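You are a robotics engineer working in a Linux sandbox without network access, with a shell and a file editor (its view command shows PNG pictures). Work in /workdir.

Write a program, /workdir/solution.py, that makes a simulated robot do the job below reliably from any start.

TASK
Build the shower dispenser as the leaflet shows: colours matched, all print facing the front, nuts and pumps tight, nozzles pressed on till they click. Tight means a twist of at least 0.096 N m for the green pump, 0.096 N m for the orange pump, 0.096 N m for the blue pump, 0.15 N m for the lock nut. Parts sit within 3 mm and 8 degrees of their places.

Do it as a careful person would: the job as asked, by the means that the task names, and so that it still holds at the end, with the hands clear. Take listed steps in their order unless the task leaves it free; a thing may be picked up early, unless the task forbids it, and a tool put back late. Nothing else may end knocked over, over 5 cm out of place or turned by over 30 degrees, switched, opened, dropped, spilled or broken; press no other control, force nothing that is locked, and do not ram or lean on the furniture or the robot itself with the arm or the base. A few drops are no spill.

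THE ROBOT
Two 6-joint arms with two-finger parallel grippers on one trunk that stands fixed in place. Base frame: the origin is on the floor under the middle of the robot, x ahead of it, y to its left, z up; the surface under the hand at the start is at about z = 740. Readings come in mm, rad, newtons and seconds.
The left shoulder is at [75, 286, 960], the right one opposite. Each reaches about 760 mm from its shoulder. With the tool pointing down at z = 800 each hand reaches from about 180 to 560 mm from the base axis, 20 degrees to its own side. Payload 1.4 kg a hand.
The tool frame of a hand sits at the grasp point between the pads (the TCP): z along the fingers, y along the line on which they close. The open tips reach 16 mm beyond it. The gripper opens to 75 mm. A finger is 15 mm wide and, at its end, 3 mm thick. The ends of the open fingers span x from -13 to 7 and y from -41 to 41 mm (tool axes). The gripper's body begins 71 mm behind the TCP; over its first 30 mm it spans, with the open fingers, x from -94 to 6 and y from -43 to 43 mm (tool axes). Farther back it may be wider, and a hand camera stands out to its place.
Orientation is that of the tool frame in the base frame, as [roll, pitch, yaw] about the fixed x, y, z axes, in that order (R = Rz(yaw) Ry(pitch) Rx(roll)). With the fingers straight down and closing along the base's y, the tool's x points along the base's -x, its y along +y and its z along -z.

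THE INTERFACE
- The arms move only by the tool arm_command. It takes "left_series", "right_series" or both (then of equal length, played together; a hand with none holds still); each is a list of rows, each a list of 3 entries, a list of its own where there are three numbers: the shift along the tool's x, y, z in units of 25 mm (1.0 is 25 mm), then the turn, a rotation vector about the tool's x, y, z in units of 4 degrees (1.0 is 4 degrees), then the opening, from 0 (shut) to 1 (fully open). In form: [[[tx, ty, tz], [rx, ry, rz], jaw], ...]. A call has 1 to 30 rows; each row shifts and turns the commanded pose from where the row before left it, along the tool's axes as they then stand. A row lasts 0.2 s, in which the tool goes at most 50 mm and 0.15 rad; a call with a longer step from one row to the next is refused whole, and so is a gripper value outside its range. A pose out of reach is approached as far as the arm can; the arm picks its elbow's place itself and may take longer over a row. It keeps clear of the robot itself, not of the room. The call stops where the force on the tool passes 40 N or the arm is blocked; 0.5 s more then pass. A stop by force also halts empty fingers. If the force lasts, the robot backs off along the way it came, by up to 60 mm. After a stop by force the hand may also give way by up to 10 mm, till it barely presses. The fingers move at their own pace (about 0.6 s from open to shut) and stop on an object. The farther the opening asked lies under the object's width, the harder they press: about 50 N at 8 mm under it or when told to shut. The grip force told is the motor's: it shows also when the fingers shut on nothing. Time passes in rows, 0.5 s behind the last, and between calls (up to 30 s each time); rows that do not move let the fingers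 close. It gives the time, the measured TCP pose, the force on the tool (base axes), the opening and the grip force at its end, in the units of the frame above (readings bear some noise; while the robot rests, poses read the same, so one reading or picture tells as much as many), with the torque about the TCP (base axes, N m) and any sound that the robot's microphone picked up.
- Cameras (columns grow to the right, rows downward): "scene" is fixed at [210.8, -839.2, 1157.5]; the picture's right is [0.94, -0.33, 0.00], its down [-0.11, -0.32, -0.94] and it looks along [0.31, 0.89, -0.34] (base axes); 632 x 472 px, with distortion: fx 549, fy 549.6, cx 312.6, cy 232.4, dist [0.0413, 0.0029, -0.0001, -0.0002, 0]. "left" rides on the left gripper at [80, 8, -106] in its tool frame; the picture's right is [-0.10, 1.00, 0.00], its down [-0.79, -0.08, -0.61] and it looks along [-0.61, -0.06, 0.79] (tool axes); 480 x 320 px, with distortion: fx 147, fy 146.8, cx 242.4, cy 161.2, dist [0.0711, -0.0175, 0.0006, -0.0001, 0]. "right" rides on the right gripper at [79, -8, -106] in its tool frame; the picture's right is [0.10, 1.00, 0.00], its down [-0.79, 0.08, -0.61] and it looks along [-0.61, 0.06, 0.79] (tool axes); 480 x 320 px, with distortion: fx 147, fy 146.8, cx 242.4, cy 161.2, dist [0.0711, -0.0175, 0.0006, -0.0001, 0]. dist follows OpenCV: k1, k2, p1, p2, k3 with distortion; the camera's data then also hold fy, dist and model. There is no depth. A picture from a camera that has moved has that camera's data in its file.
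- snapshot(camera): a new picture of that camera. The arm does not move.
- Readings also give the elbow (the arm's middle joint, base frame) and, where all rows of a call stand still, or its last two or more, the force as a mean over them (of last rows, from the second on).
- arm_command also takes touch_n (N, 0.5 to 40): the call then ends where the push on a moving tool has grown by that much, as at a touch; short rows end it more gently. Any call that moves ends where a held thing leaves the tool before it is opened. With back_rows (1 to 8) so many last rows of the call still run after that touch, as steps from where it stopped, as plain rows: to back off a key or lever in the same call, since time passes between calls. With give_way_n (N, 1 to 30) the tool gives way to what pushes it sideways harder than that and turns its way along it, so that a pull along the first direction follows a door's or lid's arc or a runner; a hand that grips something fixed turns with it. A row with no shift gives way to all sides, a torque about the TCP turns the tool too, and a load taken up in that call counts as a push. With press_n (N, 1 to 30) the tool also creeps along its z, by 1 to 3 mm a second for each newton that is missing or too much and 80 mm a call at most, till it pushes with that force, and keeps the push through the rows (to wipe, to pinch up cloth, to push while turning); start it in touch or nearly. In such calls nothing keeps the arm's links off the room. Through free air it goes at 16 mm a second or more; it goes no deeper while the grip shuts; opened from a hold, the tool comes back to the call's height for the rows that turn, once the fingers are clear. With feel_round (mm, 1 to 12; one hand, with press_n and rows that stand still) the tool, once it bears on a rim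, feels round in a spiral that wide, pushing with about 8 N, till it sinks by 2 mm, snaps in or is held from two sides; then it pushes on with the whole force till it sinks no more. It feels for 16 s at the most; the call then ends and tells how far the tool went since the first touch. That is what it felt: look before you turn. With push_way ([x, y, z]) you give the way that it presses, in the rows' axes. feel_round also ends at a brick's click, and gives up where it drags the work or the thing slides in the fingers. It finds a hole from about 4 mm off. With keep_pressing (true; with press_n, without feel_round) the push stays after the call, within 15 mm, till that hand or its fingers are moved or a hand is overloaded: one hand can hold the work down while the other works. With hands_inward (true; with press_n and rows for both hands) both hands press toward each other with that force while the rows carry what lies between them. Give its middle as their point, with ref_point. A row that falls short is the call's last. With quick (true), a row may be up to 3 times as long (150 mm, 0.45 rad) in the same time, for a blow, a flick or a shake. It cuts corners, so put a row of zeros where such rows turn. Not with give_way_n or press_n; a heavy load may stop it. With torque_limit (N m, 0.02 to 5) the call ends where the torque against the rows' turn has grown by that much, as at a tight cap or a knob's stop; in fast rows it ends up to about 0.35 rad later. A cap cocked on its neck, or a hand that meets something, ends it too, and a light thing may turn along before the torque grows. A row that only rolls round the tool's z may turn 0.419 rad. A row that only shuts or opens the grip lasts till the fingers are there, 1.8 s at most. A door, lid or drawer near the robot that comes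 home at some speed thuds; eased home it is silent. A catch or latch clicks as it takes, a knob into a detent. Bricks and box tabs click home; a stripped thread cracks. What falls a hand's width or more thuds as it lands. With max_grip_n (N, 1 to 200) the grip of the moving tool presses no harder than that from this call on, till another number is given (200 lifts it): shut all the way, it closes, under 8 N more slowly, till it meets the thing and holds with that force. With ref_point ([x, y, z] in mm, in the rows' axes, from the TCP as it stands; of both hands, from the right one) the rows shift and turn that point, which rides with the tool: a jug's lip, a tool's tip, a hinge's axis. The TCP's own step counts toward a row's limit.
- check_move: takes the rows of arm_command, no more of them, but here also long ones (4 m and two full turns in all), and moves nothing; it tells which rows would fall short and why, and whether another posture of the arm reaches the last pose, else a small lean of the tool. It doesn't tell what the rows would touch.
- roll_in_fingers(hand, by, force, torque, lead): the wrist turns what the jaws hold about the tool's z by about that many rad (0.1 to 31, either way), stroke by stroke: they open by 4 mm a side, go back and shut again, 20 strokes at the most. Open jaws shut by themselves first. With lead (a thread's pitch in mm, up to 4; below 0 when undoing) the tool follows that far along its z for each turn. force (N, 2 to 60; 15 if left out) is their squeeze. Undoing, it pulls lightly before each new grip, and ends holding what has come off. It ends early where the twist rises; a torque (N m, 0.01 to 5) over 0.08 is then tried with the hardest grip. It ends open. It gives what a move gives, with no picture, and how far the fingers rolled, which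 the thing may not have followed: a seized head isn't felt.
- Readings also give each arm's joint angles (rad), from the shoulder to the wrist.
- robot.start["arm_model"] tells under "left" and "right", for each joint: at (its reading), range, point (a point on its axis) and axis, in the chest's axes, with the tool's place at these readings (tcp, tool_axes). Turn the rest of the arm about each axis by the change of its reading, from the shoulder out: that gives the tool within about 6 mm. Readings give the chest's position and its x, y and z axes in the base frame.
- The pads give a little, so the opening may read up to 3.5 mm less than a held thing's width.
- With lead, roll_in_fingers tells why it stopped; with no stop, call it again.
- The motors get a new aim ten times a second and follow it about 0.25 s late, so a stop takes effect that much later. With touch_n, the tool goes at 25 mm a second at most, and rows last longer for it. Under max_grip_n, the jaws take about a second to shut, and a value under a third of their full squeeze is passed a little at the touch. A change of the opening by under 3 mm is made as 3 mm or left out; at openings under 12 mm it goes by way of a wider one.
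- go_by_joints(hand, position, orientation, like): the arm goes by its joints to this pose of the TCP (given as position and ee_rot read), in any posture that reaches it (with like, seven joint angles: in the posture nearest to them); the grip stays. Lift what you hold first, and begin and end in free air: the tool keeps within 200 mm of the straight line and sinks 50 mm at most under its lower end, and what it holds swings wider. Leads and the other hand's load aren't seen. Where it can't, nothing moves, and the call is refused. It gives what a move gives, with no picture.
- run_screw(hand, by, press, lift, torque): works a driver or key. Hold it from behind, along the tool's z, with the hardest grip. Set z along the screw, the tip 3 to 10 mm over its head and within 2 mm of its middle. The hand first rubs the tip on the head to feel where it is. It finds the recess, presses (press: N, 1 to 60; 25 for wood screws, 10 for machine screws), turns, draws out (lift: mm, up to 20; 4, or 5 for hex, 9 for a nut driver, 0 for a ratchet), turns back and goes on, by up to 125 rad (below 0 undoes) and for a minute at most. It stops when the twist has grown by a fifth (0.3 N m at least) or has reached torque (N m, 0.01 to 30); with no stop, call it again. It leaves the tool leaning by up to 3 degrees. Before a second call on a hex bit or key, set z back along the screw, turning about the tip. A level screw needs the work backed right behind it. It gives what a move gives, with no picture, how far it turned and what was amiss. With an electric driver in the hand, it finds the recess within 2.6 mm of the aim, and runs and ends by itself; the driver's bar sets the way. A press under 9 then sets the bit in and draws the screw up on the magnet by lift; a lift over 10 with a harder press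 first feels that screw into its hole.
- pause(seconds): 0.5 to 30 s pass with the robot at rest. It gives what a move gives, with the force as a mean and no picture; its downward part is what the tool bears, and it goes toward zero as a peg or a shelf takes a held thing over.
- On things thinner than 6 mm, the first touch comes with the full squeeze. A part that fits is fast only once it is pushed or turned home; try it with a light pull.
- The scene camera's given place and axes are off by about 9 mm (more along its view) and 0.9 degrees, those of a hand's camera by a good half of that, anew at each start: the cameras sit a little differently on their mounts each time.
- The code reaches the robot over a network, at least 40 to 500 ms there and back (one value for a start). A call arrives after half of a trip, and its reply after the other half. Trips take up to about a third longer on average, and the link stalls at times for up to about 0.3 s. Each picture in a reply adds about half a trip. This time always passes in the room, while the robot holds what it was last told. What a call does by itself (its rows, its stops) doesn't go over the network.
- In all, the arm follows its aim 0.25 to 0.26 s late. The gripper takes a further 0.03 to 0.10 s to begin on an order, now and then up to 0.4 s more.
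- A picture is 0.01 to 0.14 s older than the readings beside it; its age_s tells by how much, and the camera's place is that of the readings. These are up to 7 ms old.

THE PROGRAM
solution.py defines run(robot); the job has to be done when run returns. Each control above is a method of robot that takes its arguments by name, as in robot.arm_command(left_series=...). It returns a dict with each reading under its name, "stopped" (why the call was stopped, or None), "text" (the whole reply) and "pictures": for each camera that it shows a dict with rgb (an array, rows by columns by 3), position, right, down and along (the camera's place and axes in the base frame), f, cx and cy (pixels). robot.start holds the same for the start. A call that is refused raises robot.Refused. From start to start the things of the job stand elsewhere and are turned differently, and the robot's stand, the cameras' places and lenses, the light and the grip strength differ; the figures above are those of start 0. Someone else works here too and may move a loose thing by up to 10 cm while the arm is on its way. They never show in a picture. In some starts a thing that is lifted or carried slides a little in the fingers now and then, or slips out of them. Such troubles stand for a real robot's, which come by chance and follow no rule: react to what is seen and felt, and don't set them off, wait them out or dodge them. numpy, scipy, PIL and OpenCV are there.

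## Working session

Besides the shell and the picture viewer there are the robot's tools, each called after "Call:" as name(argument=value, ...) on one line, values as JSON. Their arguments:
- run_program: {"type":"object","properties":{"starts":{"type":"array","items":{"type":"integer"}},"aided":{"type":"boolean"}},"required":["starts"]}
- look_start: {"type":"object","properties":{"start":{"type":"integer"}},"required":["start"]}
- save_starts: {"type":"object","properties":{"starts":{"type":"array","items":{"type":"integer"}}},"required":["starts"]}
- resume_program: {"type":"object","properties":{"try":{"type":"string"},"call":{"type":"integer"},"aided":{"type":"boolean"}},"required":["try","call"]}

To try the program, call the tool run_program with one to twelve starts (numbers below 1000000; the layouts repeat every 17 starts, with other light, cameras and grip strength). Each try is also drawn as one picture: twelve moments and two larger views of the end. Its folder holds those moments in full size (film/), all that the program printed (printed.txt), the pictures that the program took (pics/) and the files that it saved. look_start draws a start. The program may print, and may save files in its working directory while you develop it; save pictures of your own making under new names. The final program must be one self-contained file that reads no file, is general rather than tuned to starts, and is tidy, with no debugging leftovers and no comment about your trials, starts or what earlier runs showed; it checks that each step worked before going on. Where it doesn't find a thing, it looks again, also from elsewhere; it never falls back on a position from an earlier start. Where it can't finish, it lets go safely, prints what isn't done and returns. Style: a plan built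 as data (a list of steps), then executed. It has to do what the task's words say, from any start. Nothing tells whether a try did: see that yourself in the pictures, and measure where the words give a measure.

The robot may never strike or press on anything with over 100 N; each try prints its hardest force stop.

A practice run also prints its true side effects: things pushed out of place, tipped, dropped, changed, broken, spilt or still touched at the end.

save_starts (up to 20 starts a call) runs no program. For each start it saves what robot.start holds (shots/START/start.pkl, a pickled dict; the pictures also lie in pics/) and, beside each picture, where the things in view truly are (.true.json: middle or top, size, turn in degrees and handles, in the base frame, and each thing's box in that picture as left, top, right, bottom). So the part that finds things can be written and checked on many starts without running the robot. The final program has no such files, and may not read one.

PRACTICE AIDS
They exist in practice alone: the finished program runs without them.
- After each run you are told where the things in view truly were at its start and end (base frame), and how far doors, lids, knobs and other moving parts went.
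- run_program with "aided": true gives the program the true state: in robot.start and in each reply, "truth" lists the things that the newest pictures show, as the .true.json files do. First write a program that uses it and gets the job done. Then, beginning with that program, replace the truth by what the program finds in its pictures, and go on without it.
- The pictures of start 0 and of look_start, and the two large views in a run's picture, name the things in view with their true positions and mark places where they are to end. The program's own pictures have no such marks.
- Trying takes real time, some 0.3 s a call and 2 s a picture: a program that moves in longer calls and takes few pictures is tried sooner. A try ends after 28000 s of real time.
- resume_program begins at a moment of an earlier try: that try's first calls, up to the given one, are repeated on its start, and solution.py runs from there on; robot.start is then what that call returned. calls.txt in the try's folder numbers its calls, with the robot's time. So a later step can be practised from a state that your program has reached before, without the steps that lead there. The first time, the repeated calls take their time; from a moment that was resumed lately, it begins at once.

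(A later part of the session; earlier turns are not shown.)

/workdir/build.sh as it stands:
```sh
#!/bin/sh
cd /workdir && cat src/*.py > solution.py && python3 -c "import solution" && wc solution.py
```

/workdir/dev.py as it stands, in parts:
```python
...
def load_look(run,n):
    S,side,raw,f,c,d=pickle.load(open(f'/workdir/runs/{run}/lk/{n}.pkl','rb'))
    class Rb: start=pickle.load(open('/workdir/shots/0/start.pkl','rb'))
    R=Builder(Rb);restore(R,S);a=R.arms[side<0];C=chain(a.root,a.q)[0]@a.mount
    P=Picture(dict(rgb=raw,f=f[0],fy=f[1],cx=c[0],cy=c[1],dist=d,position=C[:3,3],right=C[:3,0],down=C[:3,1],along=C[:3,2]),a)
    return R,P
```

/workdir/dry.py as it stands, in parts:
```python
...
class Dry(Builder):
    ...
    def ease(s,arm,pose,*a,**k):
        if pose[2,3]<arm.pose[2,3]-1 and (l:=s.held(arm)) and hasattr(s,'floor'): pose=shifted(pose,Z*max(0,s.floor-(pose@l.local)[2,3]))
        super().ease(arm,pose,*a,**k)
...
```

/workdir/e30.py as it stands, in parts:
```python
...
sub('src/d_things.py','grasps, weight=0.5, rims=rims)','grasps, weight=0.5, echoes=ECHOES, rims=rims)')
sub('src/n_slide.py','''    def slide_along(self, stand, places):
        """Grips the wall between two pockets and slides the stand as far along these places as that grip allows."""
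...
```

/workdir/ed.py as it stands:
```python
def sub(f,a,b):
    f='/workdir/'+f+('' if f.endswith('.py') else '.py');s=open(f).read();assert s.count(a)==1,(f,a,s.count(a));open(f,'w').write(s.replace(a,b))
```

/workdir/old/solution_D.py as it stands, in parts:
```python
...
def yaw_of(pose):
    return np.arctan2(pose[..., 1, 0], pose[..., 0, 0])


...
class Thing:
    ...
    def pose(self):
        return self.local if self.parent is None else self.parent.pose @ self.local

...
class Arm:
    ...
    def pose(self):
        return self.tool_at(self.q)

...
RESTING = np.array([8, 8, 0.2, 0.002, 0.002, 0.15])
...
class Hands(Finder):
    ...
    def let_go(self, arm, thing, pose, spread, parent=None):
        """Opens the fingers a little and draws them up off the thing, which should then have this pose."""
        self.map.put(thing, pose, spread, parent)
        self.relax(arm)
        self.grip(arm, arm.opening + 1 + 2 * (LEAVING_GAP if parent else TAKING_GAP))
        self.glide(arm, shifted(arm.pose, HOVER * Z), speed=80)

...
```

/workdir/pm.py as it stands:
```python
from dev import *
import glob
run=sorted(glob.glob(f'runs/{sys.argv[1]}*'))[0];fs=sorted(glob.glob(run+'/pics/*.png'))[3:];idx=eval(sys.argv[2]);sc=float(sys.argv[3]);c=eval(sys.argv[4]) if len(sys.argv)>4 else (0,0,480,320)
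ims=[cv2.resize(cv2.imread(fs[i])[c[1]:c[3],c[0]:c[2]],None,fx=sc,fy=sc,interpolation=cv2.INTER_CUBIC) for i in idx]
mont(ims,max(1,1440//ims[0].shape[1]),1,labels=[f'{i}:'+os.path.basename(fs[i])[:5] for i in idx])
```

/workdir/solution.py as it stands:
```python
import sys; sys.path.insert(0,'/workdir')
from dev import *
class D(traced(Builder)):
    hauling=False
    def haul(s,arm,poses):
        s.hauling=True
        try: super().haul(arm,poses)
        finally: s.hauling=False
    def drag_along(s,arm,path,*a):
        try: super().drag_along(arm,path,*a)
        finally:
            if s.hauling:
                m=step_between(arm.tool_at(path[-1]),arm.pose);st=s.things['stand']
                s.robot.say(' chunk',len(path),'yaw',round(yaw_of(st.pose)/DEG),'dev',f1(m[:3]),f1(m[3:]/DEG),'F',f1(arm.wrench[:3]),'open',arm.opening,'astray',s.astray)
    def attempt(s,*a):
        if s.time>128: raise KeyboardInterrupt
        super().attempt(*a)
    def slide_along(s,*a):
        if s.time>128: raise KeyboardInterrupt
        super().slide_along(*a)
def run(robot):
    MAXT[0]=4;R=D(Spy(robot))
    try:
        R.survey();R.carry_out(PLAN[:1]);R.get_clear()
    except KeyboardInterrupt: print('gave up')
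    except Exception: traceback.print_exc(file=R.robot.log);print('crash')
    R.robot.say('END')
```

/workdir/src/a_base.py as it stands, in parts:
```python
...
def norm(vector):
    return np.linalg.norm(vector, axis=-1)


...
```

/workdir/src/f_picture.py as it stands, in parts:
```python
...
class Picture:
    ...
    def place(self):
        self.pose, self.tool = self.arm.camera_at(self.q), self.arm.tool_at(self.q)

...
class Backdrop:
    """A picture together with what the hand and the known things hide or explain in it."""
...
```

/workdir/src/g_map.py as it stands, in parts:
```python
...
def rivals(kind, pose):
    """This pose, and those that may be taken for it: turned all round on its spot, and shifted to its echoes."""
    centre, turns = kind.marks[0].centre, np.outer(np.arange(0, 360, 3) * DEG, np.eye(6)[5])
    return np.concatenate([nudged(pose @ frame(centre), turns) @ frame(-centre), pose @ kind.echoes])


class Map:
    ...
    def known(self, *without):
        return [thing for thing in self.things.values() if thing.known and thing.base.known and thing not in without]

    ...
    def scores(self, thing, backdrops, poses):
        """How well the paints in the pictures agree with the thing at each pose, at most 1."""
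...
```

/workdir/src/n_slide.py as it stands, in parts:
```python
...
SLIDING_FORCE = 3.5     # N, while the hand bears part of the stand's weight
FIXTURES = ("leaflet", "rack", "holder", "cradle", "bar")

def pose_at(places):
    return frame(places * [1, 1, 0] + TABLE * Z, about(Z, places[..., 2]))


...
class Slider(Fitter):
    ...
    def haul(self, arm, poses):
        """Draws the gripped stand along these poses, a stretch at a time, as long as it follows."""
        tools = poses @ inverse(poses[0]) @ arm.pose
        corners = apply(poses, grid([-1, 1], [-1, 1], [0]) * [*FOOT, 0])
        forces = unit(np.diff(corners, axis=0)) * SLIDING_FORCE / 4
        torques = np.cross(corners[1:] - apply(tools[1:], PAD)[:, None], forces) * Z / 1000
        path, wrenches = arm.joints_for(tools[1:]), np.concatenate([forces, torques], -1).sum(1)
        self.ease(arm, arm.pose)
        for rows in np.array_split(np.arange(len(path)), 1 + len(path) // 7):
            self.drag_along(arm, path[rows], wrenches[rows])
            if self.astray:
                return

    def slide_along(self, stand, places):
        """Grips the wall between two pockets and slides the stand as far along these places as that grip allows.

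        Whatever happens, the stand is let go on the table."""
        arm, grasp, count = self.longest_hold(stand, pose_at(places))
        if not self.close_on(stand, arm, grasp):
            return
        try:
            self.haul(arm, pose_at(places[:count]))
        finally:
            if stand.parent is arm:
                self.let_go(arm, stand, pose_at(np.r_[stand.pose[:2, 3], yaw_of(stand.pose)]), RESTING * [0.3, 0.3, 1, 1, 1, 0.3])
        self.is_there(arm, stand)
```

```bash
cd /workdir && cat > e30c.py <<'E'
from ed import sub
sub('src/n_slide.py','''FIXTURES =''','''PRIED = 3.5             # mm by which the stand may pry the fingers open before it is gripped afresh
FIXTURES =''')
sub('src/n_slide.py','''        self.ease(arm, arm.pose)
        for rows''','''        self.ease(arm, arm.pose)
        opening = arm.opening
        for rows''')
sub('src/n_slide.py','''            if self.astray:
''','''            if self.astray or arm.opening > opening + PRIED:
''')
sub('src/n_slide.py','''                self.let_go(arm, stand, pose_at(np.r_[stand.pose[:2, 3], yaw_of(stand.pose)]), RESTING * [0.3, 0.3, 1, 1, 1, 0.3])
''','''                place = np.r_[stand.pose[:2, 3], yaw_of(stand.pose)]
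                self.let_go(arm, stand, pose_at(place), RESTING * [0.3, 0.3, 1, 1, 1, 0.3])
''')
E
python3 e30c.py && ./build.sh && cp solution.py old/solution_E.py && cp -r src old/src_E && diff old/solution_D.py solution.py; (python3 dry.py "[10]" 7 | tail -4); grep -n "import\|open(" solution.py
```

```text
  2625  16934 139463 solution.py
353a354
> ECHOES = (-124.0, -62.0, 62.0, 124.0)
371c372
<                  slack=0.0, swivel=0.0, parks=None, **lines):
---
>                  slack=0.0, swivel=0.0, parks=None, echoes=(), **lines):
375a377
>         self.echoes = frame(np.outer(echoes, X))    # shifts along its length at which most of its edges fit again
435c437
<     return Kind(solids, marks, [rest(0)], grasps, weight=9.0, ridges=ridges)
---
>     return Kind(solids, marks, [rest(0)], grasps, weight=9.0, echoes=ECHOES, ridges=ridges)
472c474
<     return Kind([block("black", 0, 0, (0, 6), 240, 40)], marks, [rest(10), rest(0)], grasps, weight=0.5, rims=rims)
---
>     return Kind([block("black", 0, 0, (0, 6), 240, 40)], marks, [rest(10), rest(0)], grasps, weight=0.5, echoes=ECHOES, rims=rims)
884,886c886,889
< def turnings(pose, point):
<     """This pose, turned all round about the plumb line through one of its points."""
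<     return nudged(pose @ frame(point), np.outer(np.arange(0, 360, 3) * DEG, np.eye(6)[5])) @ frame(-point)
---
> def rivals(kind, pose):
>     """This pose, and those that may be taken for it: turned all round on its spot, and shifted to its echoes."""
>     centre, turns = kind.marks[0].centre, np.outer(np.arange(0, 360, 3) * DEG, np.eye(6)[5])
>     return np.concatenate([nudged(pose @ frame(centre), turns) @ frame(-centre), pose @ kind.echoes])
1014c1017
<         return self.best_pose(thing, backdrops, turnings(pose, mark.centre), jitter / 4)
---
>         return self.best_pose(thing, backdrops, rivals(thing.kind, pose), jitter / 4)
1016,1018c1019,1024
<     def seems_turned(self, picture, thing):
<         """Whether the paints agree clearly better with the thing when it is turned on its spot."""
<         scores = self.scores(thing, [Backdrop(picture, self.known(thing))], turnings(thing.pose, thing.kind.marks[0].centre))
---
>     def seems_misplaced(self, pictures, thing):
>         """Whether the paints agree clearly better with a rival of the thing's pose."""
>         for picture in pictures:
>             picture.place()
>         backdrops = [Backdrop(picture, self.known(thing)) for picture in pictures]
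>         scores = self.scores(thing, backdrops, rivals(thing.kind, thing.pose))
1272a1279,1281
>         for thing in landmarks:
>             if thing.known and self.seems_misplaced(pictures, thing):
>                 self.lose(thing)
1866c1875
<         if fit > 0.8 or (fit >= good and not self.map.seems_turned(self.picture, thing)):
---
>         if fit > 0.8 or (fit >= good and not self.map.seems_misplaced([self.picture], thing)):
2195a2205
> PRIED = 3.5             # mm by which the stand may pry the fingers open before it is gripped afresh
2306,2311c2316,2317
<     def slide_along(self, stand, places):
<         """Grips the wall between two pockets and slides the stand as far along these places as that grip allows."""
<         arm, grasp, count = self.longest_hold(stand, pose_at(places))
<         if not self.close_on(stand, arm, grasp):
<             return
<         poses = pose_at(places[:count])
---
>     def haul(self, arm, poses):
>         """Draws the gripped stand along these poses, a stretch at a time, as long as it follows."""
2315a2322
>         path, wrenches = arm.joints_for(tools[1:]), np.concatenate([forces, torques], -1).sum(1)
2317,2318c2324,2342
<         self.drag_along(arm, arm.joints_for(tools[1:]), np.concatenate([forces, torques], -1).sum(1))
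<         self.let_go(arm, stand, pose_at(np.r_[stand.pose[:2, 3], yaw_of(stand.pose)]), RESTING * [0.3, 0.3, 1, 1, 1, 0.3])
---
>         opening = arm.opening
>         for rows in np.array_split(np.arange(len(path)), 1 + len(path) // 7):
>             self.drag_along(arm, path[rows], wrenches[rows])
>             if self.astray or arm.opening > opening + PRIED:
>                 return
> 
>     def slide_along(self, stand, places):
>         """Grips the wall between two pockets and slides the stand as far along these places as that grip allows.
> 
>         Whatever happens, the stand is let go on the table."""
>         arm, grasp, count = self.longest_hold(stand, pose_at(places))
>         if not self.close_on(stand, arm, grasp):
>             return
>         try:
>             self.haul(arm, pose_at(places[:count]))
>         finally:
>             if stand.parent is arm:
>                 place = np.r_[stand.pose[:2, 3], yaw_of(stand.pose)]
>                 self.let_go(arm, stand, pose_at(place), RESTING * [0.3, 0.3, 1, 1, 1, 0.3])
2386,2387c2410,2413
<     def screw_down(self, thing, host, seat, thread):
<         """Turns a part that sits on its thread until the twist shows twice that it is tight."""
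---
>     def screw_down(self, thing, host, seat, thread, begun):
>         """Turns a part that sits on its thread until the twist shows twice that it is tight.
> 
>         Strokes are short where it may be tight already: after a firm one, and at first if the work was begun before."""
2402c2428
<             back, arc = arc, 45 if firm else winding.arc
---
>             back, arc = arc, 45 if firm or (begun and not turned) else winding.arc
2521c2547,2548
<         if not self.is_placed(step, higher=step.entry):
---
>         begun = self.is_placed(step, higher=step.entry)
>         if not begun:
2524c2551
<         self.screw_down(thing, host, step.seats[0], step.thread)
---
>         self.screw_down(thing, host, step.seats[0], step.thread, begun)
2546,2547c2573,2578
<     def attempt(self, step, afresh):
<         """Gets the hands clear and tries a step; afresh, it does not go on with a part that is held already."""
---
>     def attempt(self, step, failures, afresh):
>         """Gets the hands clear and tries a step.
> 
>         Afresh, it does not go on with a part that is held already; one that failed more than once is then found anew."""
>         thing = self.things[step.part]
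>         was_held = thing.parent in self.arms
2551c2582,2584
<         self.empty_hands(but=None if afresh else self.things[step.part])
---
>         self.empty_hands(but=None if afresh else thing)
>         if afresh and was_held and failures > 1 and thing.known:
>             self.search(thing)
2562c2595
<                     self.attempt(step, afresh)
---
>                     self.attempt(step, failures, afresh)
green nozzle, attempt 1: the green nozzle did not click
10 919s 99pics cpu31 stand:R30 >[426,-42]-90 gfla:L25 ofla:L25 bfla:L35 gnam:L50 onam:L45 bnam:L45 bar:R10 fnut:R30 wL10/218 snut:R10 wR0/225 gpum:R30 wL10/210 opum:R30 wR10/218 bpum:R30 wR0/232 gnoz:R20 soft3.8 gnoz:L20 soft3.6 onoz:R10 soft3.3 bnoz:R10 soft3.0 
8:import contextlib
9:import functools
10:import itertools
11:from collections import defaultdict, namedtuple
13:import cv2
14:import numpy as np
15:from scipy.spatial import ConvexHull
16:from scipy.spatial.transform import Rotation
```

```bash
cd /workdir && cat > fp.py <<'E'
from dev import *
import re
out=[]
for d in sorted(glob.glob(f'runs/{sys.argv[1]}_*')):
    run=d[5:]
    for l in open(d+'/log.txt'):
        m=re.match(r'\[(\d+)\|\d+\]  look . (bar|stand):(\S+)( true\S* err\S*)? +bad',l)
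        if not m or float(m[3])>.86 or float(m[3])<.5: continue
        R,P=load_look(run,int(m[1]));t=R.things[m[2]]
        if t.parent is not None or not t.known: continue
        P.place();s=R.map.scores(t,[Backdrop(P,R.map.known(t))],rivals(t.kind,t.pose))
        out.append((s[-4:].max()-s[0],run[-4:],m[1],m[2],m[3]))
out.sort(reverse=True);print(len(out),[(round(float(o[0]),2),*o[1:]) for o in out[:5]])
E
(timeout 100 python3 fp.py 036 & timeout 100 python3 fp.py 035; wait); cmp solution.py old/solution_E.py
```

```text
54 [(-0.02, '1084', '280', 'bar', '.80'), (-0.03, '1079', '307', 'bar', '.86'), (-0.06, '1080', '334', 'bar', '.82'), (-0.07, '1073', '254', 'bar', '.85'), (-0.09, '1076', '50', 'stand', '.58')]
54 [(-0.02, '1101', '271', 'bar', '.72'), (-0.06, '1097', '252', 'bar', '.85'), (-0.1, '1100', '45', 'stand', '.75'), (-0.12, '1093', '36', 'stand', '.72'), (-0.14, '1101', '61', 'stand', '.52')]
```

Call:
run_program(starts=[1122,1124,1125,1127,1128,1130,1131,1132,1134,1135,1137,1138])

```text
start 1122: the program ran to its end; ended at 1450 s after 656 calls; force stops 0; side effects: none; picture: runs/041_start1122/film.png
truly, at the start (base frame, mm): dispenser stand middle [494.0, -27.0, 806.0], turned 118.0 degrees; green flask middle [272.0, 368.0, 805.0], turned -168.0 degrees; green nameplate middle [400.0, 155.0, 758.0], turned -90.0 degrees; orange flask middle [558.0, 228.0, 805.0], turned 85.0 degrees; orange nameplate middle [400.0, 305.0, 758.0], turned -90.0 degrees; blue flask middle [300.0, 276.0, 805.0], turned 62.0 degrees; blue nameplate middle [400.0, 230.0, 758.0], turned -90.0 degrees; lock bar middle [325.0, -50.0, 753.0], turned -90.0 degrees; green pump middle [555.0, -375.0, 817.0], turned -90.0 degrees; green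 nozzle middle [463.0, -318.0, 749.0], turned -90.0 degrees; orange pump middle [555.0, -265.0, 817.0], turned -90.0 degrees; orange nozzle middle [473.0, -382.0, 749.0], turned -128.0 degrees; blue pump middle [555.0, -320.0, 817.0], turned -90.0 degrees; blue nozzle middle [485.0, -191.0, 749.0], turned 54.0 degrees; lock nut middle [354.0, -227.0, 748.0], turned -84.0 degrees; lock nut middle [405.0, -246.0, 748.0], turned -120.0 degrees
truly, at the end (base frame, mm): dispenser stand middle [463.0, -54.0, 806.0], turned -91.0 degrees; green flask middle [472.0, 8.0, 811.0], turned -91.0 degrees; green nameplate middle [431.0, 8.0, 760.0], turned -91.0 degrees; orange flask middle [471.0, -54.0, 811.0], turned -91.0 degrees; orange nameplate middle [430.0, -53.0, 760.0], turned -90.0 degrees; blue flask middle [471.0, -116.0, 811.0], turned -91.0 degrees; blue nameplate middle [429.0, -116.0, 760.0], turned -91.0 degrees; lock bar middle [471.0, -54.0, 856.0], turned -90.0 degrees; green pump middle [472.0, 8.0, 831.0], turned -29.0 degrees; green nozzle middle [460.0, 8.0, 897.0], turned -92.0 degrees; orange pump middle [471.0, -54.0, 831.0], turned -62.0 degrees; orange nozzle middle [459.0, -54.0, 897.0], turned -89.0 degrees; blue pump middle [471.0, -116.0, 831.0], turned -64.0 degrees; blue nozzle middle [459.0, -116.0, 897.0], turned -91.0 degrees; lock nut middle [470.0, -160.0, 867.0], turned -94.0 degrees; lock nut middle [472.0, 52.0, 867.0], turned -90.0 degrees
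The dispenser is built.

start 1124: the program ran to its end; ended at 1553 s after 663 calls; force stops 0; side effects: none; picture: runs/041_start1124/film.png
truly, at the start (base frame, mm): dispenser stand middle [479.0, 7.0, 806.0], turned 77.0 degrees; green flask middle [640.0, 275.0, 805.0], turned 37.0 degrees; green nameplate middle [400.0, 205.0, 758.0], turned -90.0 degrees; orange flask middle [615.0, 142.0, 805.0], turned -66.0 degrees; orange nameplate middle [400.0, 355.0, 758.0], turned -90.0 degrees; blue flask middle [590.0, -113.0, 805.0], turned -97.0 degrees; blue nameplate middle [400.0, 280.0, 758.0], turned -90.0 degrees; lock bar middle [327.0, 3.0, 753.0], turned -91.0 degrees; green pump middle [555.0, -325.0, 817.0], turned -90.0 degrees; green nozzle middle [387.0, -165.0, 749.0], turned 71.0 degrees; orange pump middle [555.0, -215.0, 817.0], turned -90.0 degrees; orange nozzle middle [450.0, -278.0, 749.0], turned -59.0 degrees; blue pump middle [555.0, -270.0, 817.0], turned -90.0 degrees; blue nozzle middle [463.0, -212.0, 749.0], turned -101.0 degrees; lock nut middle [314.0, -186.0, 748.0], turned -124.0 degrees; lock nut middle [391.0, -321.0, 748.0], turned -95.0 degrees
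truly, at the end (base frame, mm): dispenser stand middle [456.0, 8.0, 806.0], turned -88.0 degrees; green flask middle [462.0, 71.0, 811.0], turned -88.0 degrees; green nameplate middle [421.0, 68.0, 760.0], turned -88.0 degrees; orange flask middle [465.0, 9.0, 811.0], turned -88.0 degrees; orange nameplate middle [423.0, 7.0, 760.0], turned -88.0 degrees; blue flask middle [467.0, -53.0, 811.0], turned -88.0 degrees; blue nameplate middle [426.0, -55.0, 760.0], turned -88.0 degrees; lock bar middle [463.0, 9.0, 856.0], turned -88.0 degrees; green pump middle [462.0, 71.0, 831.0], turned -45.0 degrees; green nozzle middle [450.0, 70.0, 898.0], turned -87.0 degrees; orange pump middle [465.0, 9.0, 831.0], turned -55.0 degrees; orange nozzle middle [453.0, 8.0, 898.0], turned -88.0 degrees; blue pump middle [467.0, -53.0, 831.0], turned -66.0 degrees; blue nozzle middle [456.0, -54.0, 898.0], turned -87.0 degrees; lock nut middle [469.0, -97.0, 867.0], turned -124.0 degrees; lock nut middle [460.0, 114.0, 867.0], turned -46.0 degrees
The dispenser is built.

start 1125: the program ran to its end; ended at 1317 s after 622 calls; force stops 0; side effects: none; picture: runs/041_start1125/film.png
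truly, at the start (base frame, mm): dispenser stand middle [512.0, -106.0, 806.0], turned 97.0 degrees; green flask middle [528.0, 136.0, 805.0], turned 19.0 degrees; green nameplate middle [400.0, 105.0, 758.0], turned -90.0 degrees; orange flask middle [331.0, 280.0, 805.0], turned 97.0 degrees; orange nameplate middle [400.0, 255.0, 758.0], turned -90.0 degrees; blue flask middle [291.0, 171.0, 805.0], turned -113.0 degrees; blue nameplate middle [400.0, 180.0, 758.0], turned -90.0 degrees; lock bar middle [325.0, -100.0, 753.0], turned -90.0 degrees; green pump middle [555.0, -425.0, 817.0], turned -90.0 degrees; green nozzle middle [347.0, -353.0, 749.0], turned -112.0 degrees; orange pump middle [555.0, -315.0, 817.0], turned -90.0 degrees; orange nozzle middle [350.0, -452.0, 749.0], turned 31.0 degrees; blue pump middle [555.0, -370.0, 817.0], turned -90.0 degrees; blue nozzle middle [483.0, -331.0, 749.0], turned -85.0 degrees; lock nut middle [413.0, -217.0, 748.0], turned 179.0 degrees; lock nut middle [275.0, -351.0, 748.0], turned -118.0 degrees
truly, at the end (base frame, mm): dispenser stand middle [461.0, -110.0, 806.0], turned -92.0 degrees; green flask middle [471.0, -49.0, 811.0], turned -93.0 degrees; green nameplate middle [430.0, -47.0, 760.0], turned -92.0 degrees; orange flask middle [469.0, -111.0, 811.0], turned -93.0 degrees; orange nameplate middle [428.0, -110.0, 760.0], turned -92.0 degrees; blue flask middle [467.0, -173.0, 811.0], turned -92.0 degrees; blue nameplate middle [425.0, -170.0, 760.0], turned -92.0 degrees; lock bar middle [469.0, -112.0, 856.0], turned -92.0 degrees; green pump middle [471.0, -49.0, 831.0], turned -45.0 degrees; green nozzle middle [460.0, -48.0, 898.0], turned -92.0 degrees; orange pump middle [469.0, -111.0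, 831.0], turned -55.0 degrees; orange nozzle middle [457.0, -110.0, 897.0], turned -92.0 degrees; blue pump middle [467.0, -173.0, 831.0], turned -67.0 degrees; blue nozzle middle [455.0, -173.0, 897.0], turned -91.0 degrees; lock nut middle [465.0, -217.0, 867.0], turned 168.0 degrees; lock nut middle [473.0, -5.0, 867.0], turned -4.0 degrees
The dispenser is built.

start 1127: the program ran to its end; ended at 1632 s after 641 calls; force stops 1, the hardest at 40 N; side effects: none; picture: runs/041_start1127/film.png
truly, at the start (base frame, mm): dispenser stand middle [534.0, -89.0, 806.0], turned 177.0 degrees; green flask middle [270.0, 159.0, 805.0], turned -9.0 degrees; green nameplate middle [400.0, 155.0, 758.0], turned -90.0 degrees; orange flask middle [605.0, 214.0, 805.0], turned -17.0 degrees; orange nameplate middle [400.0, 305.0, 758.0], turned -90.0 degrees; blue flask middle [351.0, 400.0, 805.0], turned -31.0 degrees; blue nameplate middle [400.0, 230.0, 758.0], turned -90.0 degrees; lock bar middle [325.0, -50.0, 753.0], turned -90.0 degrees; green pump middle [555.0, -375.0, 817.0], turned -90.0 degrees; green nozzle middle [463.0, -325.0, 749.0], turned -109.0 degrees; orange pump middle [555.0, -265.0, 817.0], turned -90.0 degrees; orange nozzle middle [387.0, -380.0, 749.0], turned -105.0 degrees; blue pump middle [555.0, -320.0, 817.0], turned -90.0 degrees; blue nozzle middle [339.0, -210.0, 749.0], turned -105.0 degrees; lock nut middle [409.0, -227.0, 748.0], turned -84.0 degrees; lock nut middle [472.0, -215.0, 748.0], turned 133.0 degrees
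truly, at the end (base frame, mm): dispenser stand middle [449.0, -45.0, 806.0], turned -92.0 degrees; green flask middle [460.0, 18.0, 811.0], turned -92.0 degrees; green nameplate middle [418.0, 18.0, 760.0], turned -91.0 degrees; orange flask middle [458.0, -45.0, 811.0], turned -92.0 degrees; orange nameplate middle [417.0, -44.0, 760.0], turned -92.0 degrees; blue flask middle [456.0, -107.0, 811.0], turned -92.0 degrees; blue nameplate middle [414.0, -106.0, 760.0], turned -92.0 degrees; lock bar middle [457.0, -44.0, 856.0], turned -91.0 degrees; green pump middle [460.0, 18.0, 831.0], turned -59.0 degrees; green nozzle middle [448.0, 18.0, 897.0], turned -91.0 degrees; orange pump middle [458.0, -45.0, 831.0], turned -61.0 degrees; orange nozzle middle [446.0, -44.0, 898.0], turned -91.0 degrees; blue pump middle [456.0, -107.0, 831.0], turned -39.0 degrees; blue nozzle middle [444.0, -106.0, 897.0], turned -93.0 degrees; lock nut middle [460.0, 61.0, 867.0], turned -41.0 degrees; lock nut middle [454.0, -151.0, 867.0], turned 131.0 degrees
stand, attempt 1: the arm was stopped: stopped in row 1 (right hand): the force on the tool passed its limit at 40 N (the readings are from after the stop); the commanded pose is now the measured one
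The dispenser is built.

start 1128: the program ran to its end; ended at 1600 s after 688 calls; force stops 0; side effects: none; picture: runs/041_start1128/film.png
truly, at the start (base frame, mm): dispenser stand middle [546.0, -35.0, 806.0], turned 114.0 degrees; green flask middle [659.0, 268.0, 805.0], turned 167.0 degrees; green nameplate middle [400.0, 155.0, 758.0], turned -90.0 degrees; orange flask middle [570.0, 260.0, 805.0], turned -120.0 degrees; orange nameplate middle [400.0, 305.0, 758.0], turned -90.0 degrees; blue flask middle [479.0, 219.0, 805.0], turned 95.0 degrees; blue nameplate middle [400.0, 230.0, 758.0], turned -90.0 degrees; lock bar middle [328.0, -49.0, 753.0], turned -89.0 degrees; green pump middle [555.0, -375.0, 817.0], turned -90.0 degrees; green nozzle middle [437.0, -213.0, 749.0], turned -80.0 degrees; orange pump middle [555.0, -265.0, 817.0], turned -90.0 degrees; orange nozzle middle [478.0, -304.0, 749.0], turned -75.0 degrees; blue pump middle [555.0, -320.0, 817.0], turned -90.0 degrees; blue nozzle middle [460.0, -260.0, 749.0], turned -90.0 degrees; lock nut middle [399.0, -167.0, 748.0], turned -10.0 degrees; lock nut middle [351.0, -251.0, 748.0], turned -78.0 degrees
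truly, at the end (base frame, mm): dispenser stand middle [485.0, 4.0, 806.0], turned -90.0 degrees; green flask middle [494.0, 66.0, 811.0], turned -91.0 degrees; green nameplate middle [453.0, 66.0, 760.0], turned -91.0 degrees; orange flask middle [494.0, 4.0, 811.0], turned -91.0 degrees; orange nameplate middle [453.0, 4.0, 760.0], turned -90.0 degrees; blue flask middle [493.0, -58.0, 811.0], turned -91.0 degrees; blue nameplate middle [453.0, -58.0, 760.0], turned -90.0 degrees; lock bar middle [493.0, 4.0, 856.0], turned -90.0 degrees; green pump middle [494.0, 66.0, 831.0], turned -5.0 degrees; green nozzle middle [482.0, 66.0, 898.0], turned -90.0 degrees; orange pump middle [494.0, 4.0, 831.0], turned -55.0 degrees; orange nozzle middle [482.0, 3.0, 898.0], turned -89.0 degrees; blue pump middle [493.0, -58.0, 831.0], turned -55.0 degrees; blue nozzle middle [482.0, -58.0, 897.0], turned -89.0 degrees; lock nut middle [493.0, -102.0, 867.0], turned 14.0 degrees; lock nut middle [494.0, 110.0, 867.0], turned -29.0 degrees
second nut, attempt 1: the arm was stopped: stopped in row 17 (right hand): the held thing left the tool; the commanded pose is now the measured one
The dispenser is built.

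start 1130: the program ran to its end; ended at 1514 s after 692 calls; force stops 0; side effects: none; picture: runs/041_start1130/film.png
truly, at the start (base frame, mm): dispenser stand middle [574.0, 77.0, 806.0], turned 62.0 degrees; green flask middle [750.0, 352.0, 805.0], turned 162.0 degrees; green nameplate middle [450.0, 255.0, 758.0], turned -90.0 degrees; orange flask middle [333.0, 388.0, 805.0], turned -90.0 degrees; orange nameplate middle [450.0, 405.0, 758.0], turned -90.0 degrees; blue flask middle [594.0, 324.0, 805.0], turned 173.0 degrees; blue nameplate middle [450.0, 330.0, 758.0], turned -90.0 degrees; lock bar middle [375.0, 50.0, 753.0], turned -90.0 degrees; green pump middle [605.0, -275.0, 817.0], turned -90.0 degrees; green nozzle middle [450.0, -206.0, 749.0], turned -20.0 degrees; orange pump middle [605.0, -165.0, 817.0], turned -90.0 degrees; orange nozzle middle [511.0, -282.0, 749.0], turned -94.0 degrees; blue pump middle [605.0, -220.0, 817.0], turned -90.0 degrees; blue nozzle middle [438.0, -102.0, 749.0], turned -86.0 degrees; lock nut middle [447.0, -42.0, 748.0], turned -59.0 degrees; lock nut middle [338.0, -185.0, 748.0], turned -2.0 degrees
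truly, at the end (base frame, mm): dispenser stand middle [486.0, 62.0, 806.0], turned -89.0 degrees; green flask middle [494.0, 124.0, 811.0], turned -90.0 degrees; green nameplate middle [453.0, 123.0, 760.0], turned -90.0 degrees; orange flask middle [494.0, 62.0, 811.0], turned -90.0 degrees; orange nameplate middle [453.0, 61.0, 760.0], turned -90.0 degrees; blue flask middle [496.0, 1.0, 811.0], turned -90.0 degrees; blue nameplate middle [454.0, 0.0, 760.0], turned -89.0 degrees; lock bar middle [493.0, 63.0, 856.0], turned -89.0 degrees; green pump middle [494.0, 124.0, 831.0], turned -37.0 degrees; green nozzle middle [482.0, 124.0, 898.0], turned -89.0 degrees; orange pump middle [494.0, 62.0, 831.0], turned -74.0 degrees; orange nozzle middle [483.0, 62.0, 897.0], turned -88.0 degrees; blue pump middle [496.0, 1.0, 831.0], turned -59.0 degrees; blue nozzle middle [484.0, 0.0, 898.0], turned -88.0 degrees; lock nut middle [493.0, 169.0, 867.0], turned -95.0 degrees; lock nut middle [496.0, -43.0, 867.0], turned 2.0 degrees
The dispenser is built.

start 1131: the program ran to its end; ended at 1416 s after 581 calls; force stops 0; side effects: none; picture: runs/041_start1131/film.png
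truly, at the start (base frame, mm): dispenser stand middle [453.0, 64.0, 806.0], turned 14.0 degrees; green flask middle [448.0, 256.0, 805.0], turned -45.0 degrees; green nameplate middle [350.0, 255.0, 758.0], turned -90.0 degrees; orange flask middle [358.0, 512.0, 805.0], turned 177.0 degrees; orange nameplate middle [350.0, 405.0, 758.0], turned -90.0 degrees; blue flask middle [505.0, 461.0, 805.0], turned 103.0 degrees; blue nameplate middle [350.0, 330.0, 758.0], turned -90.0 degrees; lock bar middle [275.0, 50.0, 753.0], turned -90.0 degrees; green pump middle [505.0, -275.0, 817.0], turned -90.0 degrees; green nozzle middle [338.0, -246.0, 749.0], turned -103.0 degrees; orange pump middle [505.0, -165.0, 817.0], turned -90.0 degrees; orange nozzle middle [404.0, -293.0, 749.0], turned -126.0 degrees; blue pump middle [505.0, -220.0, 817.0], turned -90.0 degrees; blue nozzle middle [526.0, -49.0, 749.0], turned -12.0 degrees; lock nut middle [374.0, -91.0, 748.0], turned -105.0 degrees; lock nut middle [360.0, -155.0, 748.0], turned -123.0 degrees
truly, at the end (base frame, mm): dispenser stand middle [448.0, 68.0, 806.0], turned -89.0 degrees; green flask middle [455.0, 130.0, 811.0], turned -90.0 degrees; green nameplate middle [414.0, 129.0, 760.0], turned -89.0 degrees; orange flask middle [456.0, 68.0, 811.0], turned -90.0 degrees; orange nameplate middle [414.0, 67.0, 760.0], turned -89.0 degrees; blue flask middle [457.0, 6.0, 811.0], turned -90.0 degrees; blue nameplate middle [416.0, 5.0, 760.0], turned -89.0 degrees; lock bar middle [455.0, 68.0, 856.0], turned -89.0 degrees; green pump middle [455.0, 130.0, 831.0], turned -60.0 degrees; green nozzle middle [443.0, 130.0, 897.0], turned -89.0 degrees; orange pump middle [456.0, 68.0, 831.0], turned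 -67.0 degrees; orange nozzle middle [444.0, 68.0, 898.0], turned -87.0 degrees; blue pump middle [457.0, 6.0, 831.0], turned -76.0 degrees; blue nozzle middle [445.0, 6.0, 898.0], turned -89.0 degrees; lock nut middle [454.0, 174.0, 867.0], turned -121.0 degrees; lock nut middle [458.0, -38.0, 867.0], turned -139.0 degrees
The dispenser is built.

start 1132: the program ran to its end; ended at 1178 s after 551 calls; force stops 0; side effects: none; picture: runs/041_start1132/film.png
truly, at the start (base frame, mm): dispenser stand middle [554.0, -16.0, 806.0], turned -126.0 degrees; green flask middle [483.0, 263.0, 805.0], turned -114.0 degrees; green nameplate middle [400.0, 155.0, 758.0], turned -90.0 degrees; orange flask middle [527.0, 372.0, 805.0], turned -82.0 degrees; orange nameplate middle [400.0, 305.0, 758.0], turned -90.0 degrees; blue flask middle [494.0, 169.0, 805.0], turned 179.0 degrees; blue nameplate middle [400.0, 230.0, 758.0], turned -90.0 degrees; lock bar middle [325.0, -50.0, 753.0], turned -90.0 degrees; green pump middle [555.0, -375.0, 817.0], turned -90.0 degrees; green nozzle middle [384.0, -342.0, 749.0], turned -66.0 degrees; orange pump middle [555.0, -265.0, 817.0], turned -90.0 degrees; orange nozzle middle [467.0, -313.0, 749.0], turned 128.0 degrees; blue pump middle [555.0, -320.0, 817.0], turned -90.0 degrees; blue nozzle middle [458.0, -204.0, 749.0], turned -88.0 degrees; lock nut middle [511.0, -172.0, 748.0], turned -95.0 degrees; lock nut middle [368.0, -238.0, 748.0], turned -97.0 degrees
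truly, at the end (base frame, mm): dispenser stand middle [439.0, -38.0, 806.0], turned -90.0 degrees; green flask middle [447.0, 24.0, 811.0], turned -91.0 degrees; green nameplate middle [406.0, 25.0, 760.0], turned -90.0 degrees; orange flask middle [447.0, -38.0, 811.0], turned -91.0 degrees; orange nameplate middle [405.0, -38.0, 760.0], turned -90.0 degrees; blue flask middle [447.0, -100.0, 811.0], turned -91.0 degrees; blue nameplate middle [405.0, -100.0, 760.0], turned -90.0 degrees; lock bar middle [446.0, -37.0, 856.0], turned -90.0 degrees; green pump middle [447.0, 24.0, 831.0], turned -32.0 degrees; green nozzle middle [435.0, 24.0, 898.0], turned -90.0 degrees; orange pump middle [447.0, -38.0, 831.0], turned -54.0 degrees; orange nozzle middle [435.0, -38.0, 898.0], turned -90.0 degrees; blue pump middle [447.0, -100.0, 831.0], turned -54.0 degrees; blue nozzle middle [435.0, -100.0, 897.0], turned -89.0 degrees; lock nut middle [447.0, 68.0, 867.0], turned -100.0 degrees; lock nut middle [446.0, -144.0, 867.0], turned -123.0 degrees
The dispenser is built.

start 1134: the program ran to its end; ended at 2485 s after 905 calls; force stops 0; side effects: none; picture: runs/041_start1134/film.png
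truly, at the start (base frame, mm): dispenser stand middle [579.0, -64.0, 806.0], turned -162.0 degrees; green flask middle [591.0, 248.0, 805.0], turned -73.0 degrees; green nameplate middle [450.0, 155.0, 758.0], turned -90.0 degrees; orange flask middle [371.0, 211.0, 805.0], turned 8.0 degrees; orange nameplate middle [450.0, 305.0, 758.0], turned -90.0 degrees; blue flask middle [361.0, 119.0, 805.0], turned 134.0 degrees; blue nameplate middle [450.0, 230.0, 758.0], turned -90.0 degrees; lock bar middle [375.0, -50.0, 753.0], turned -90.0 degrees; green pump middle [605.0, -375.0, 817.0], turned -90.0 degrees; green nozzle middle [426.0, -310.0, 749.0], turned -114.0 degrees; orange pump middle [605.0, -265.0, 817.0], turned -90.0 degrees; orange nozzle middle [516.0, -341.0, 749.0], turned -117.0 degrees; blue pump middle [605.0, -320.0, 817.0], turned -90.0 degrees; blue nozzle middle [498.0, -280.0, 749.0], turned -107.0 degrees; lock nut middle [473.0, -215.0, 748.0], turned -160.0 degrees; lock nut middle [441.0, -373.0, 748.0], turned -103.0 degrees
truly, at the end (base frame, mm): dispenser stand middle [486.0, -60.0, 806.0], turned -90.0 degrees; green flask middle [493.0, 2.0, 811.0], turned -90.0 degrees; green nameplate middle [453.0, 2.0, 760.0], turned -91.0 degrees; orange flask middle [493.0, -60.0, 811.0], turned -90.0 degrees; orange nameplate middle [452.0, -60.0, 760.0], turned -90.0 degrees; blue flask middle [494.0, -122.0, 811.0], turned -90.0 degrees; blue nameplate middle [452.0, -122.0, 760.0], turned -90.0 degrees; lock bar middle [493.0, -59.0, 856.0], turned -90.0 degrees; green pump middle [605.0, -375.0, 817.0], turned -90.0 degrees; green nozzle middle [426.0, -310.0, 749.0], turned -114.0 degrees; orange pump middle [605.0, -265.0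, 817.0], turned -90.0 degrees; orange nozzle middle [516.0, -341.0, 749.0], turned -117.0 degrees; blue pump middle [605.0, -320.0, 817.0], turned -90.0 degrees; blue nozzle middle [491.0, -178.0, 869.0], turned -13.0 degrees; lock nut middle [383.0, -198.0, 748.0], turned 77.0 degrees; lock nut middle [493.0, 46.0, 867.0], turned -9.0 degrees
stand, attempt 1: the arm was stopped: stopped in row 8 (left hand): the arm was blocked; the commanded pose is now the measured one
second nut, attempt 1: the second nut did not come tight
second nut, attempt 2: the second nut did not come tight
second nut, attempt 3: the second nut is not on its thread
second nut, attempt 4: the second nut did not go in
second nut, attempt 5: the second nut did not go in
second nut, attempt 6: the second nut did not go in
second nut, attempt 7: the second nut did not go in
second nut, attempt 8: the second nut did not go in
Not done: second nut, green pump, orange pump, blue pump, green nozzle, orange nozzle, blue nozzle

start 1135: the program ran to its end; ended at 1473 s after 645 calls; force stops 0; side effects: none; picture: runs/041_start1135/film.png
truly, at the start (base frame, mm): dispenser stand middle [469.0, -44.0, 806.0], turned 90.0 degrees; green flask middle [404.0, 150.0, 805.0], turned -48.0 degrees; green nameplate middle [300.0, 105.0, 758.0], turned -90.0 degrees; orange flask middle [232.0, 195.0, 805.0], turned 136.0 degrees; orange nameplate middle [300.0, 255.0, 758.0], turned -90.0 degrees; blue flask middle [335.0, -192.0, 805.0], turned -111.0 degrees; blue nameplate middle [300.0, 180.0, 758.0], turned -90.0 degrees; lock bar middle [225.0, -100.0, 753.0], turned -90.0 degrees; green pump middle [455.0, -425.0, 817.0], turned -90.0 degrees; green nozzle middle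 [345.0, -365.0, 749.0], turned -62.0 degrees; orange pump middle [455.0, -315.0, 817.0], turned -90.0 degrees; orange nozzle middle [256.0, -459.0, 749.0], turned -94.0 degrees; blue pump middle [455.0, -370.0, 817.0], turned -90.0 degrees; blue nozzle middle [394.0, -259.0, 749.0], turned -57.0 degrees; lock nut middle [292.0, -312.0, 748.0], turned 132.0 degrees; lock nut middle [230.0, -271.0, 748.0], turned -122.0 degrees
truly, at the end (base frame, mm): dispenser stand middle [466.0, -33.0, 806.0], turned -90.0 degrees; green flask middle [474.0, 29.0, 811.0], turned -91.0 degrees; green nameplate middle [433.0, 29.0, 760.0], turned -90.0 degrees; orange flask middle [474.0, -33.0, 811.0], turned -90.0 degrees; orange nameplate middle [433.0, -33.0, 760.0], turned -90.0 degrees; blue flask middle [474.0, -95.0, 811.0], turned -90.0 degrees; blue nameplate middle [433.0, -95.0, 760.0], turned -91.0 degrees; lock bar middle [473.0, -32.0, 856.0], turned -90.0 degrees; green pump middle [474.0, 29.0, 831.0], turned -31.0 degrees; green nozzle middle [462.0, 29.0, 898.0], turned -90.0 degrees; orange pump middle [474.0, -33.0, 831.0], turned -50.0 degrees; orange nozzle middle [462.0, -33.0, 897.0], turned -90.0 degrees; blue pump middle [474.0, -95.0, 831.0], turned -51.0 degrees; blue nozzle middle [462.0, -95.0, 898.0], turned -88.0 degrees; lock nut middle [474.0, -139.0, 867.0], turned 87.0 degrees; lock nut middle [474.0, 73.0, 867.0], turned -40.0 degrees
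The dispenser is built.

start 1137: the program ran to its end; ended at 1735 s after 700 calls; force stops 0; side effects: none; picture: runs/041_start1137/film.png
truly, at the start (base frame, mm): dispenser stand middle [503.0, -16.0, 806.0], turned -87.0 degrees; green flask middle [277.0, 215.0, 782.0], turned 146.0 degrees; green nameplate middle [300.0, 83.0, 758.0], turned -90.0 degrees; orange flask middle [373.0, 123.0, 805.0], turned 75.0 degrees; orange nameplate middle [302.0, 254.0, 758.0], turned -90.0 degrees; blue flask middle [354.0, -172.0, 805.0], turned 13.0 degrees; blue nameplate middle [302.0, 154.0, 758.0], turned -90.0 degrees; lock bar middle [225.0, -100.0, 753.0], turned -90.0 degrees; green pump middle [455.0, -425.0, 817.0], turned -90.0 degrees; green nozzle middle [346.0, -382.0, 749.0], turned -71.0 degrees; orange pump middle [455.0, -315.0, 817.0], turned -90.0 degrees; orange nozzle middle [280.0, -465.0, 749.0], turned -106.0 degrees; blue pump middle [455.0, -370.0, 817.0], turned -90.0 degrees; blue nozzle middle [319.0, -238.0, 749.0], turned -63.0 degrees; lock nut middle [283.0, -286.0, 748.0], turned -98.0 degrees; lock nut middle [244.0, -416.0, 748.0], turned 82.0 degrees
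truly, at the end (base frame, mm): dispenser stand middle [468.0, -45.0, 806.0], turned -90.0 degrees; green flask middle [476.0, 16.0, 811.0], turned -90.0 degrees; green nameplate middle [435.0, 16.0, 760.0], turned -89.0 degrees; orange flask middle [477.0, -45.0, 811.0], turned -90.0 degrees; orange nameplate middle [436.0, -46.0, 760.0], turned -90.0 degrees; blue flask middle [477.0, -107.0, 811.0], turned -91.0 degrees; blue nameplate middle [436.0, -108.0, 760.0], turned -91.0 degrees; lock bar middle [477.0, -45.0, 856.0], turned -90.0 degrees; green pump middle [476.0, 16.0, 831.0], turned -48.0 degrees; green nozzle middle [465.0, 16.0, 898.0], turned -90.0 degrees; orange pump middle [477.0, -45.0, 831.0], turned -63.0 degrees; orange nozzle middle [465.0, -46.0, 897.0], turned -89.0 degrees; blue pump middle [477.0, -107.0, 831.0], turned -59.0 degrees; blue nozzle middle [465.0, -107.0, 898.0], turned -89.0 degrees; lock nut middle [476.0, 61.0, 867.0], turned -135.0 degrees; lock nut middle [477.0, -151.0, 867.0], turned 149.0 degrees
bar, attempt 1: the fingers did not get round the bar
bar, attempt 2: the fingers did not get round the bar
bar, attempt 3: the fingers did not get round the bar
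The dispenser is built.

start 1138: the program ran to its end; ended at 1169 s after 545 calls; force stops 0; side effects: none; picture: runs/041_start1138/film.png
truly, at the start (base frame, mm): dispenser stand middle [371.0, -42.0, 806.0], turned -93.0 degrees; green flask middle [240.0, 227.0, 805.0], turned -165.0 degrees; green nameplate middle [350.0, 155.0, 758.0], turned -90.0 degrees; orange flask middle [549.0, 60.0, 805.0], turned 164.0 degrees; orange nameplate middle [350.0, 305.0, 758.0], turned -90.0 degrees; blue flask middle [452.0, 330.0, 805.0], turned -28.0 degrees; blue nameplate middle [350.0, 230.0, 758.0], turned -90.0 degrees; lock bar middle [275.0, -50.0, 753.0], turned -90.0 degrees; green pump middle [505.0, -375.0, 817.0], turned -90.0 degrees; green nozzle middle [438.0, -222.0, 749.0], turned -97.0 degrees; orange pump middle [505.0, -265.0, 817.0], turned -90.0 degrees; orange nozzle middle [314.0, -314.0, 749.0], turned -55.0 degrees; blue pump middle [505.0, -320.0, 817.0], turned -90.0 degrees; blue nozzle middle [522.0, -179.0, 749.0], turned 88.0 degrees; lock nut middle [236.0, -226.0, 748.0], turned -110.0 degrees; lock nut middle [319.0, -231.0, 748.0], turned -125.0 degrees
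truly, at the end (base frame, mm): dispenser stand middle [409.0, -39.0, 806.0], turned -88.0 degrees; green flask middle [414.0, 23.0, 811.0], turned -89.0 degrees; green nameplate middle [373.0, 22.0, 760.0], turned -88.0 degrees; orange flask middle [417.0, -39.0, 811.0], turned -89.0 degrees; orange nameplate middle [375.0, -40.0, 760.0], turned -88.0 degrees; blue flask middle [419.0, -101.0, 811.0], turned -89.0 degrees; blue nameplate middle [378.0, -103.0, 760.0], turned -88.0 degrees; lock bar middle [416.0, -38.0, 856.0], turned -88.0 degrees; green pump middle [414.0, 23.0, 831.0], turned -29.0 degrees; green nozzle middle [403.0, 22.0, 898.0], turned -86.0 degrees; orange pump middle [417.0, -39.0, 831.0], turned -66.0 degrees; orange nozzle middle [405.0, -40.0, 898.0], turned -88.0 degrees; blue pump middle [419.0, -101.0, 831.0], turned -59.0 degrees; blue nozzle middle [407.0, -101.0, 897.0], turned -88.0 degrees; lock nut middle [413.0, 67.0, 867.0], turned -154.0 degrees; lock nut middle [421.0, -145.0, 867.0], turned -91.0 degrees
blue pump, attempt 1: the arm was stopped: stopped in row 21 (right hand): the held thing left the tool; the commanded pose is now the measured one
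The dispenser is built.
```

```bash
cd /workdir && cmp solution.py runs/041_start1134/solution.py && echo same-as-tested; python3 - <<'E'
import numpy as np
# stand, flasks g/o/b, plates g/o/b, bar, nuts
D={1122:((463,-54,-91),[(472,8),(471,-54),(471,-116)],[(431,8),(430,-53),(429,-116)],(471,-54),[(472,52),(470,-160)]),
1124:((456,8,-88),[(462,71),(465,9),(467,-53)],[(421,68),(423,7),(426,-55)],(463,9),[(460,114),(469,-97)]),
1125:((461,-110,-92),[(471,-49),(469,-111),(467,-173)],[(430,-47),(428,-110),(425,-170)],(469,-112),[(473,-5),(465,-217)]),
1127:((449,-45,-92),[(460,18),(458,-45),(456,-107)],[(418,18),(417,-44),(414,-106)],(457,-44),[(460,61),(454,-151)]),
1128:((485,4,-90),[(494,66),(494,4),(493,-58)],[(453,66),(453,4),(453,-58)],(493,4),[(494,110),(493,-102)]),
1130:((486,62,-89),[(494,124),(494,62),(496,1)],[(453,123),(453,61),(454,0)],(493,63),[(493,169),(496,-43)]),
1131:((448,68,-89),[(455,130),(456,68),(457,6)],[(414,129),(414,67),(416,5)],(455,68),[(454,174),(458,-38)]),
1132:((439,-38,-90),[(447,24),(447,-38),(447,-100)],[(406,25),(405,-38),(405,-100)],(446,-37),[(447,68),(446,-144)]),
1135:((466,-33,-90),[(474,29),(474,-33),(474,-95)],[(433,29),(433,-33),(433,-95)],(473,-32),[(474,73),(474,-139)]),
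1137:((468,-45,-90),[(476,16),(477,-45),(477,-107)],[(435,16),(436,-46),(436,-108)],(477,-45),[(476,61),(477,-151)]),
1138:((409,-39,-88),[(414,23),(417,-39),(419,-101)],[(373,22),(375,-40),(378,-103)],(416,-38),[(413,67),(421,-145)])}
want=np.array([(x,8) for x in(-62,0,62)]+[(x,-33) for x in(-62,0,62)]+[(0,8),(-106,8),(106,8)])
for k,(s,f,p,b,n) in D.items():
    a=np.radians(s[2]);R=np.array([[np.cos(a),-np.sin(a)],[np.sin(a),np.cos(a)]])
    print(k,round(np.linalg.norm((np.array([*f,*p,b,*n])-s[:2])@R-want,axis=1).max(),1),end=' | ')
E
ls runs/041_start1134/pics/*.png | wc -l; python3 pm.py 041_start1134 "range(84,120)" 0.5
```

```text
same-as-tested
1122 1.1 | 1124 1.5 | 1125 1.7 | 1127 1.6 | 1128 1.0 | 1130 1.3 | 1131 1.1 | 1132 1.4 | 1135 1.4 | 1137 1.4 | 1138 1.2 | 219
```

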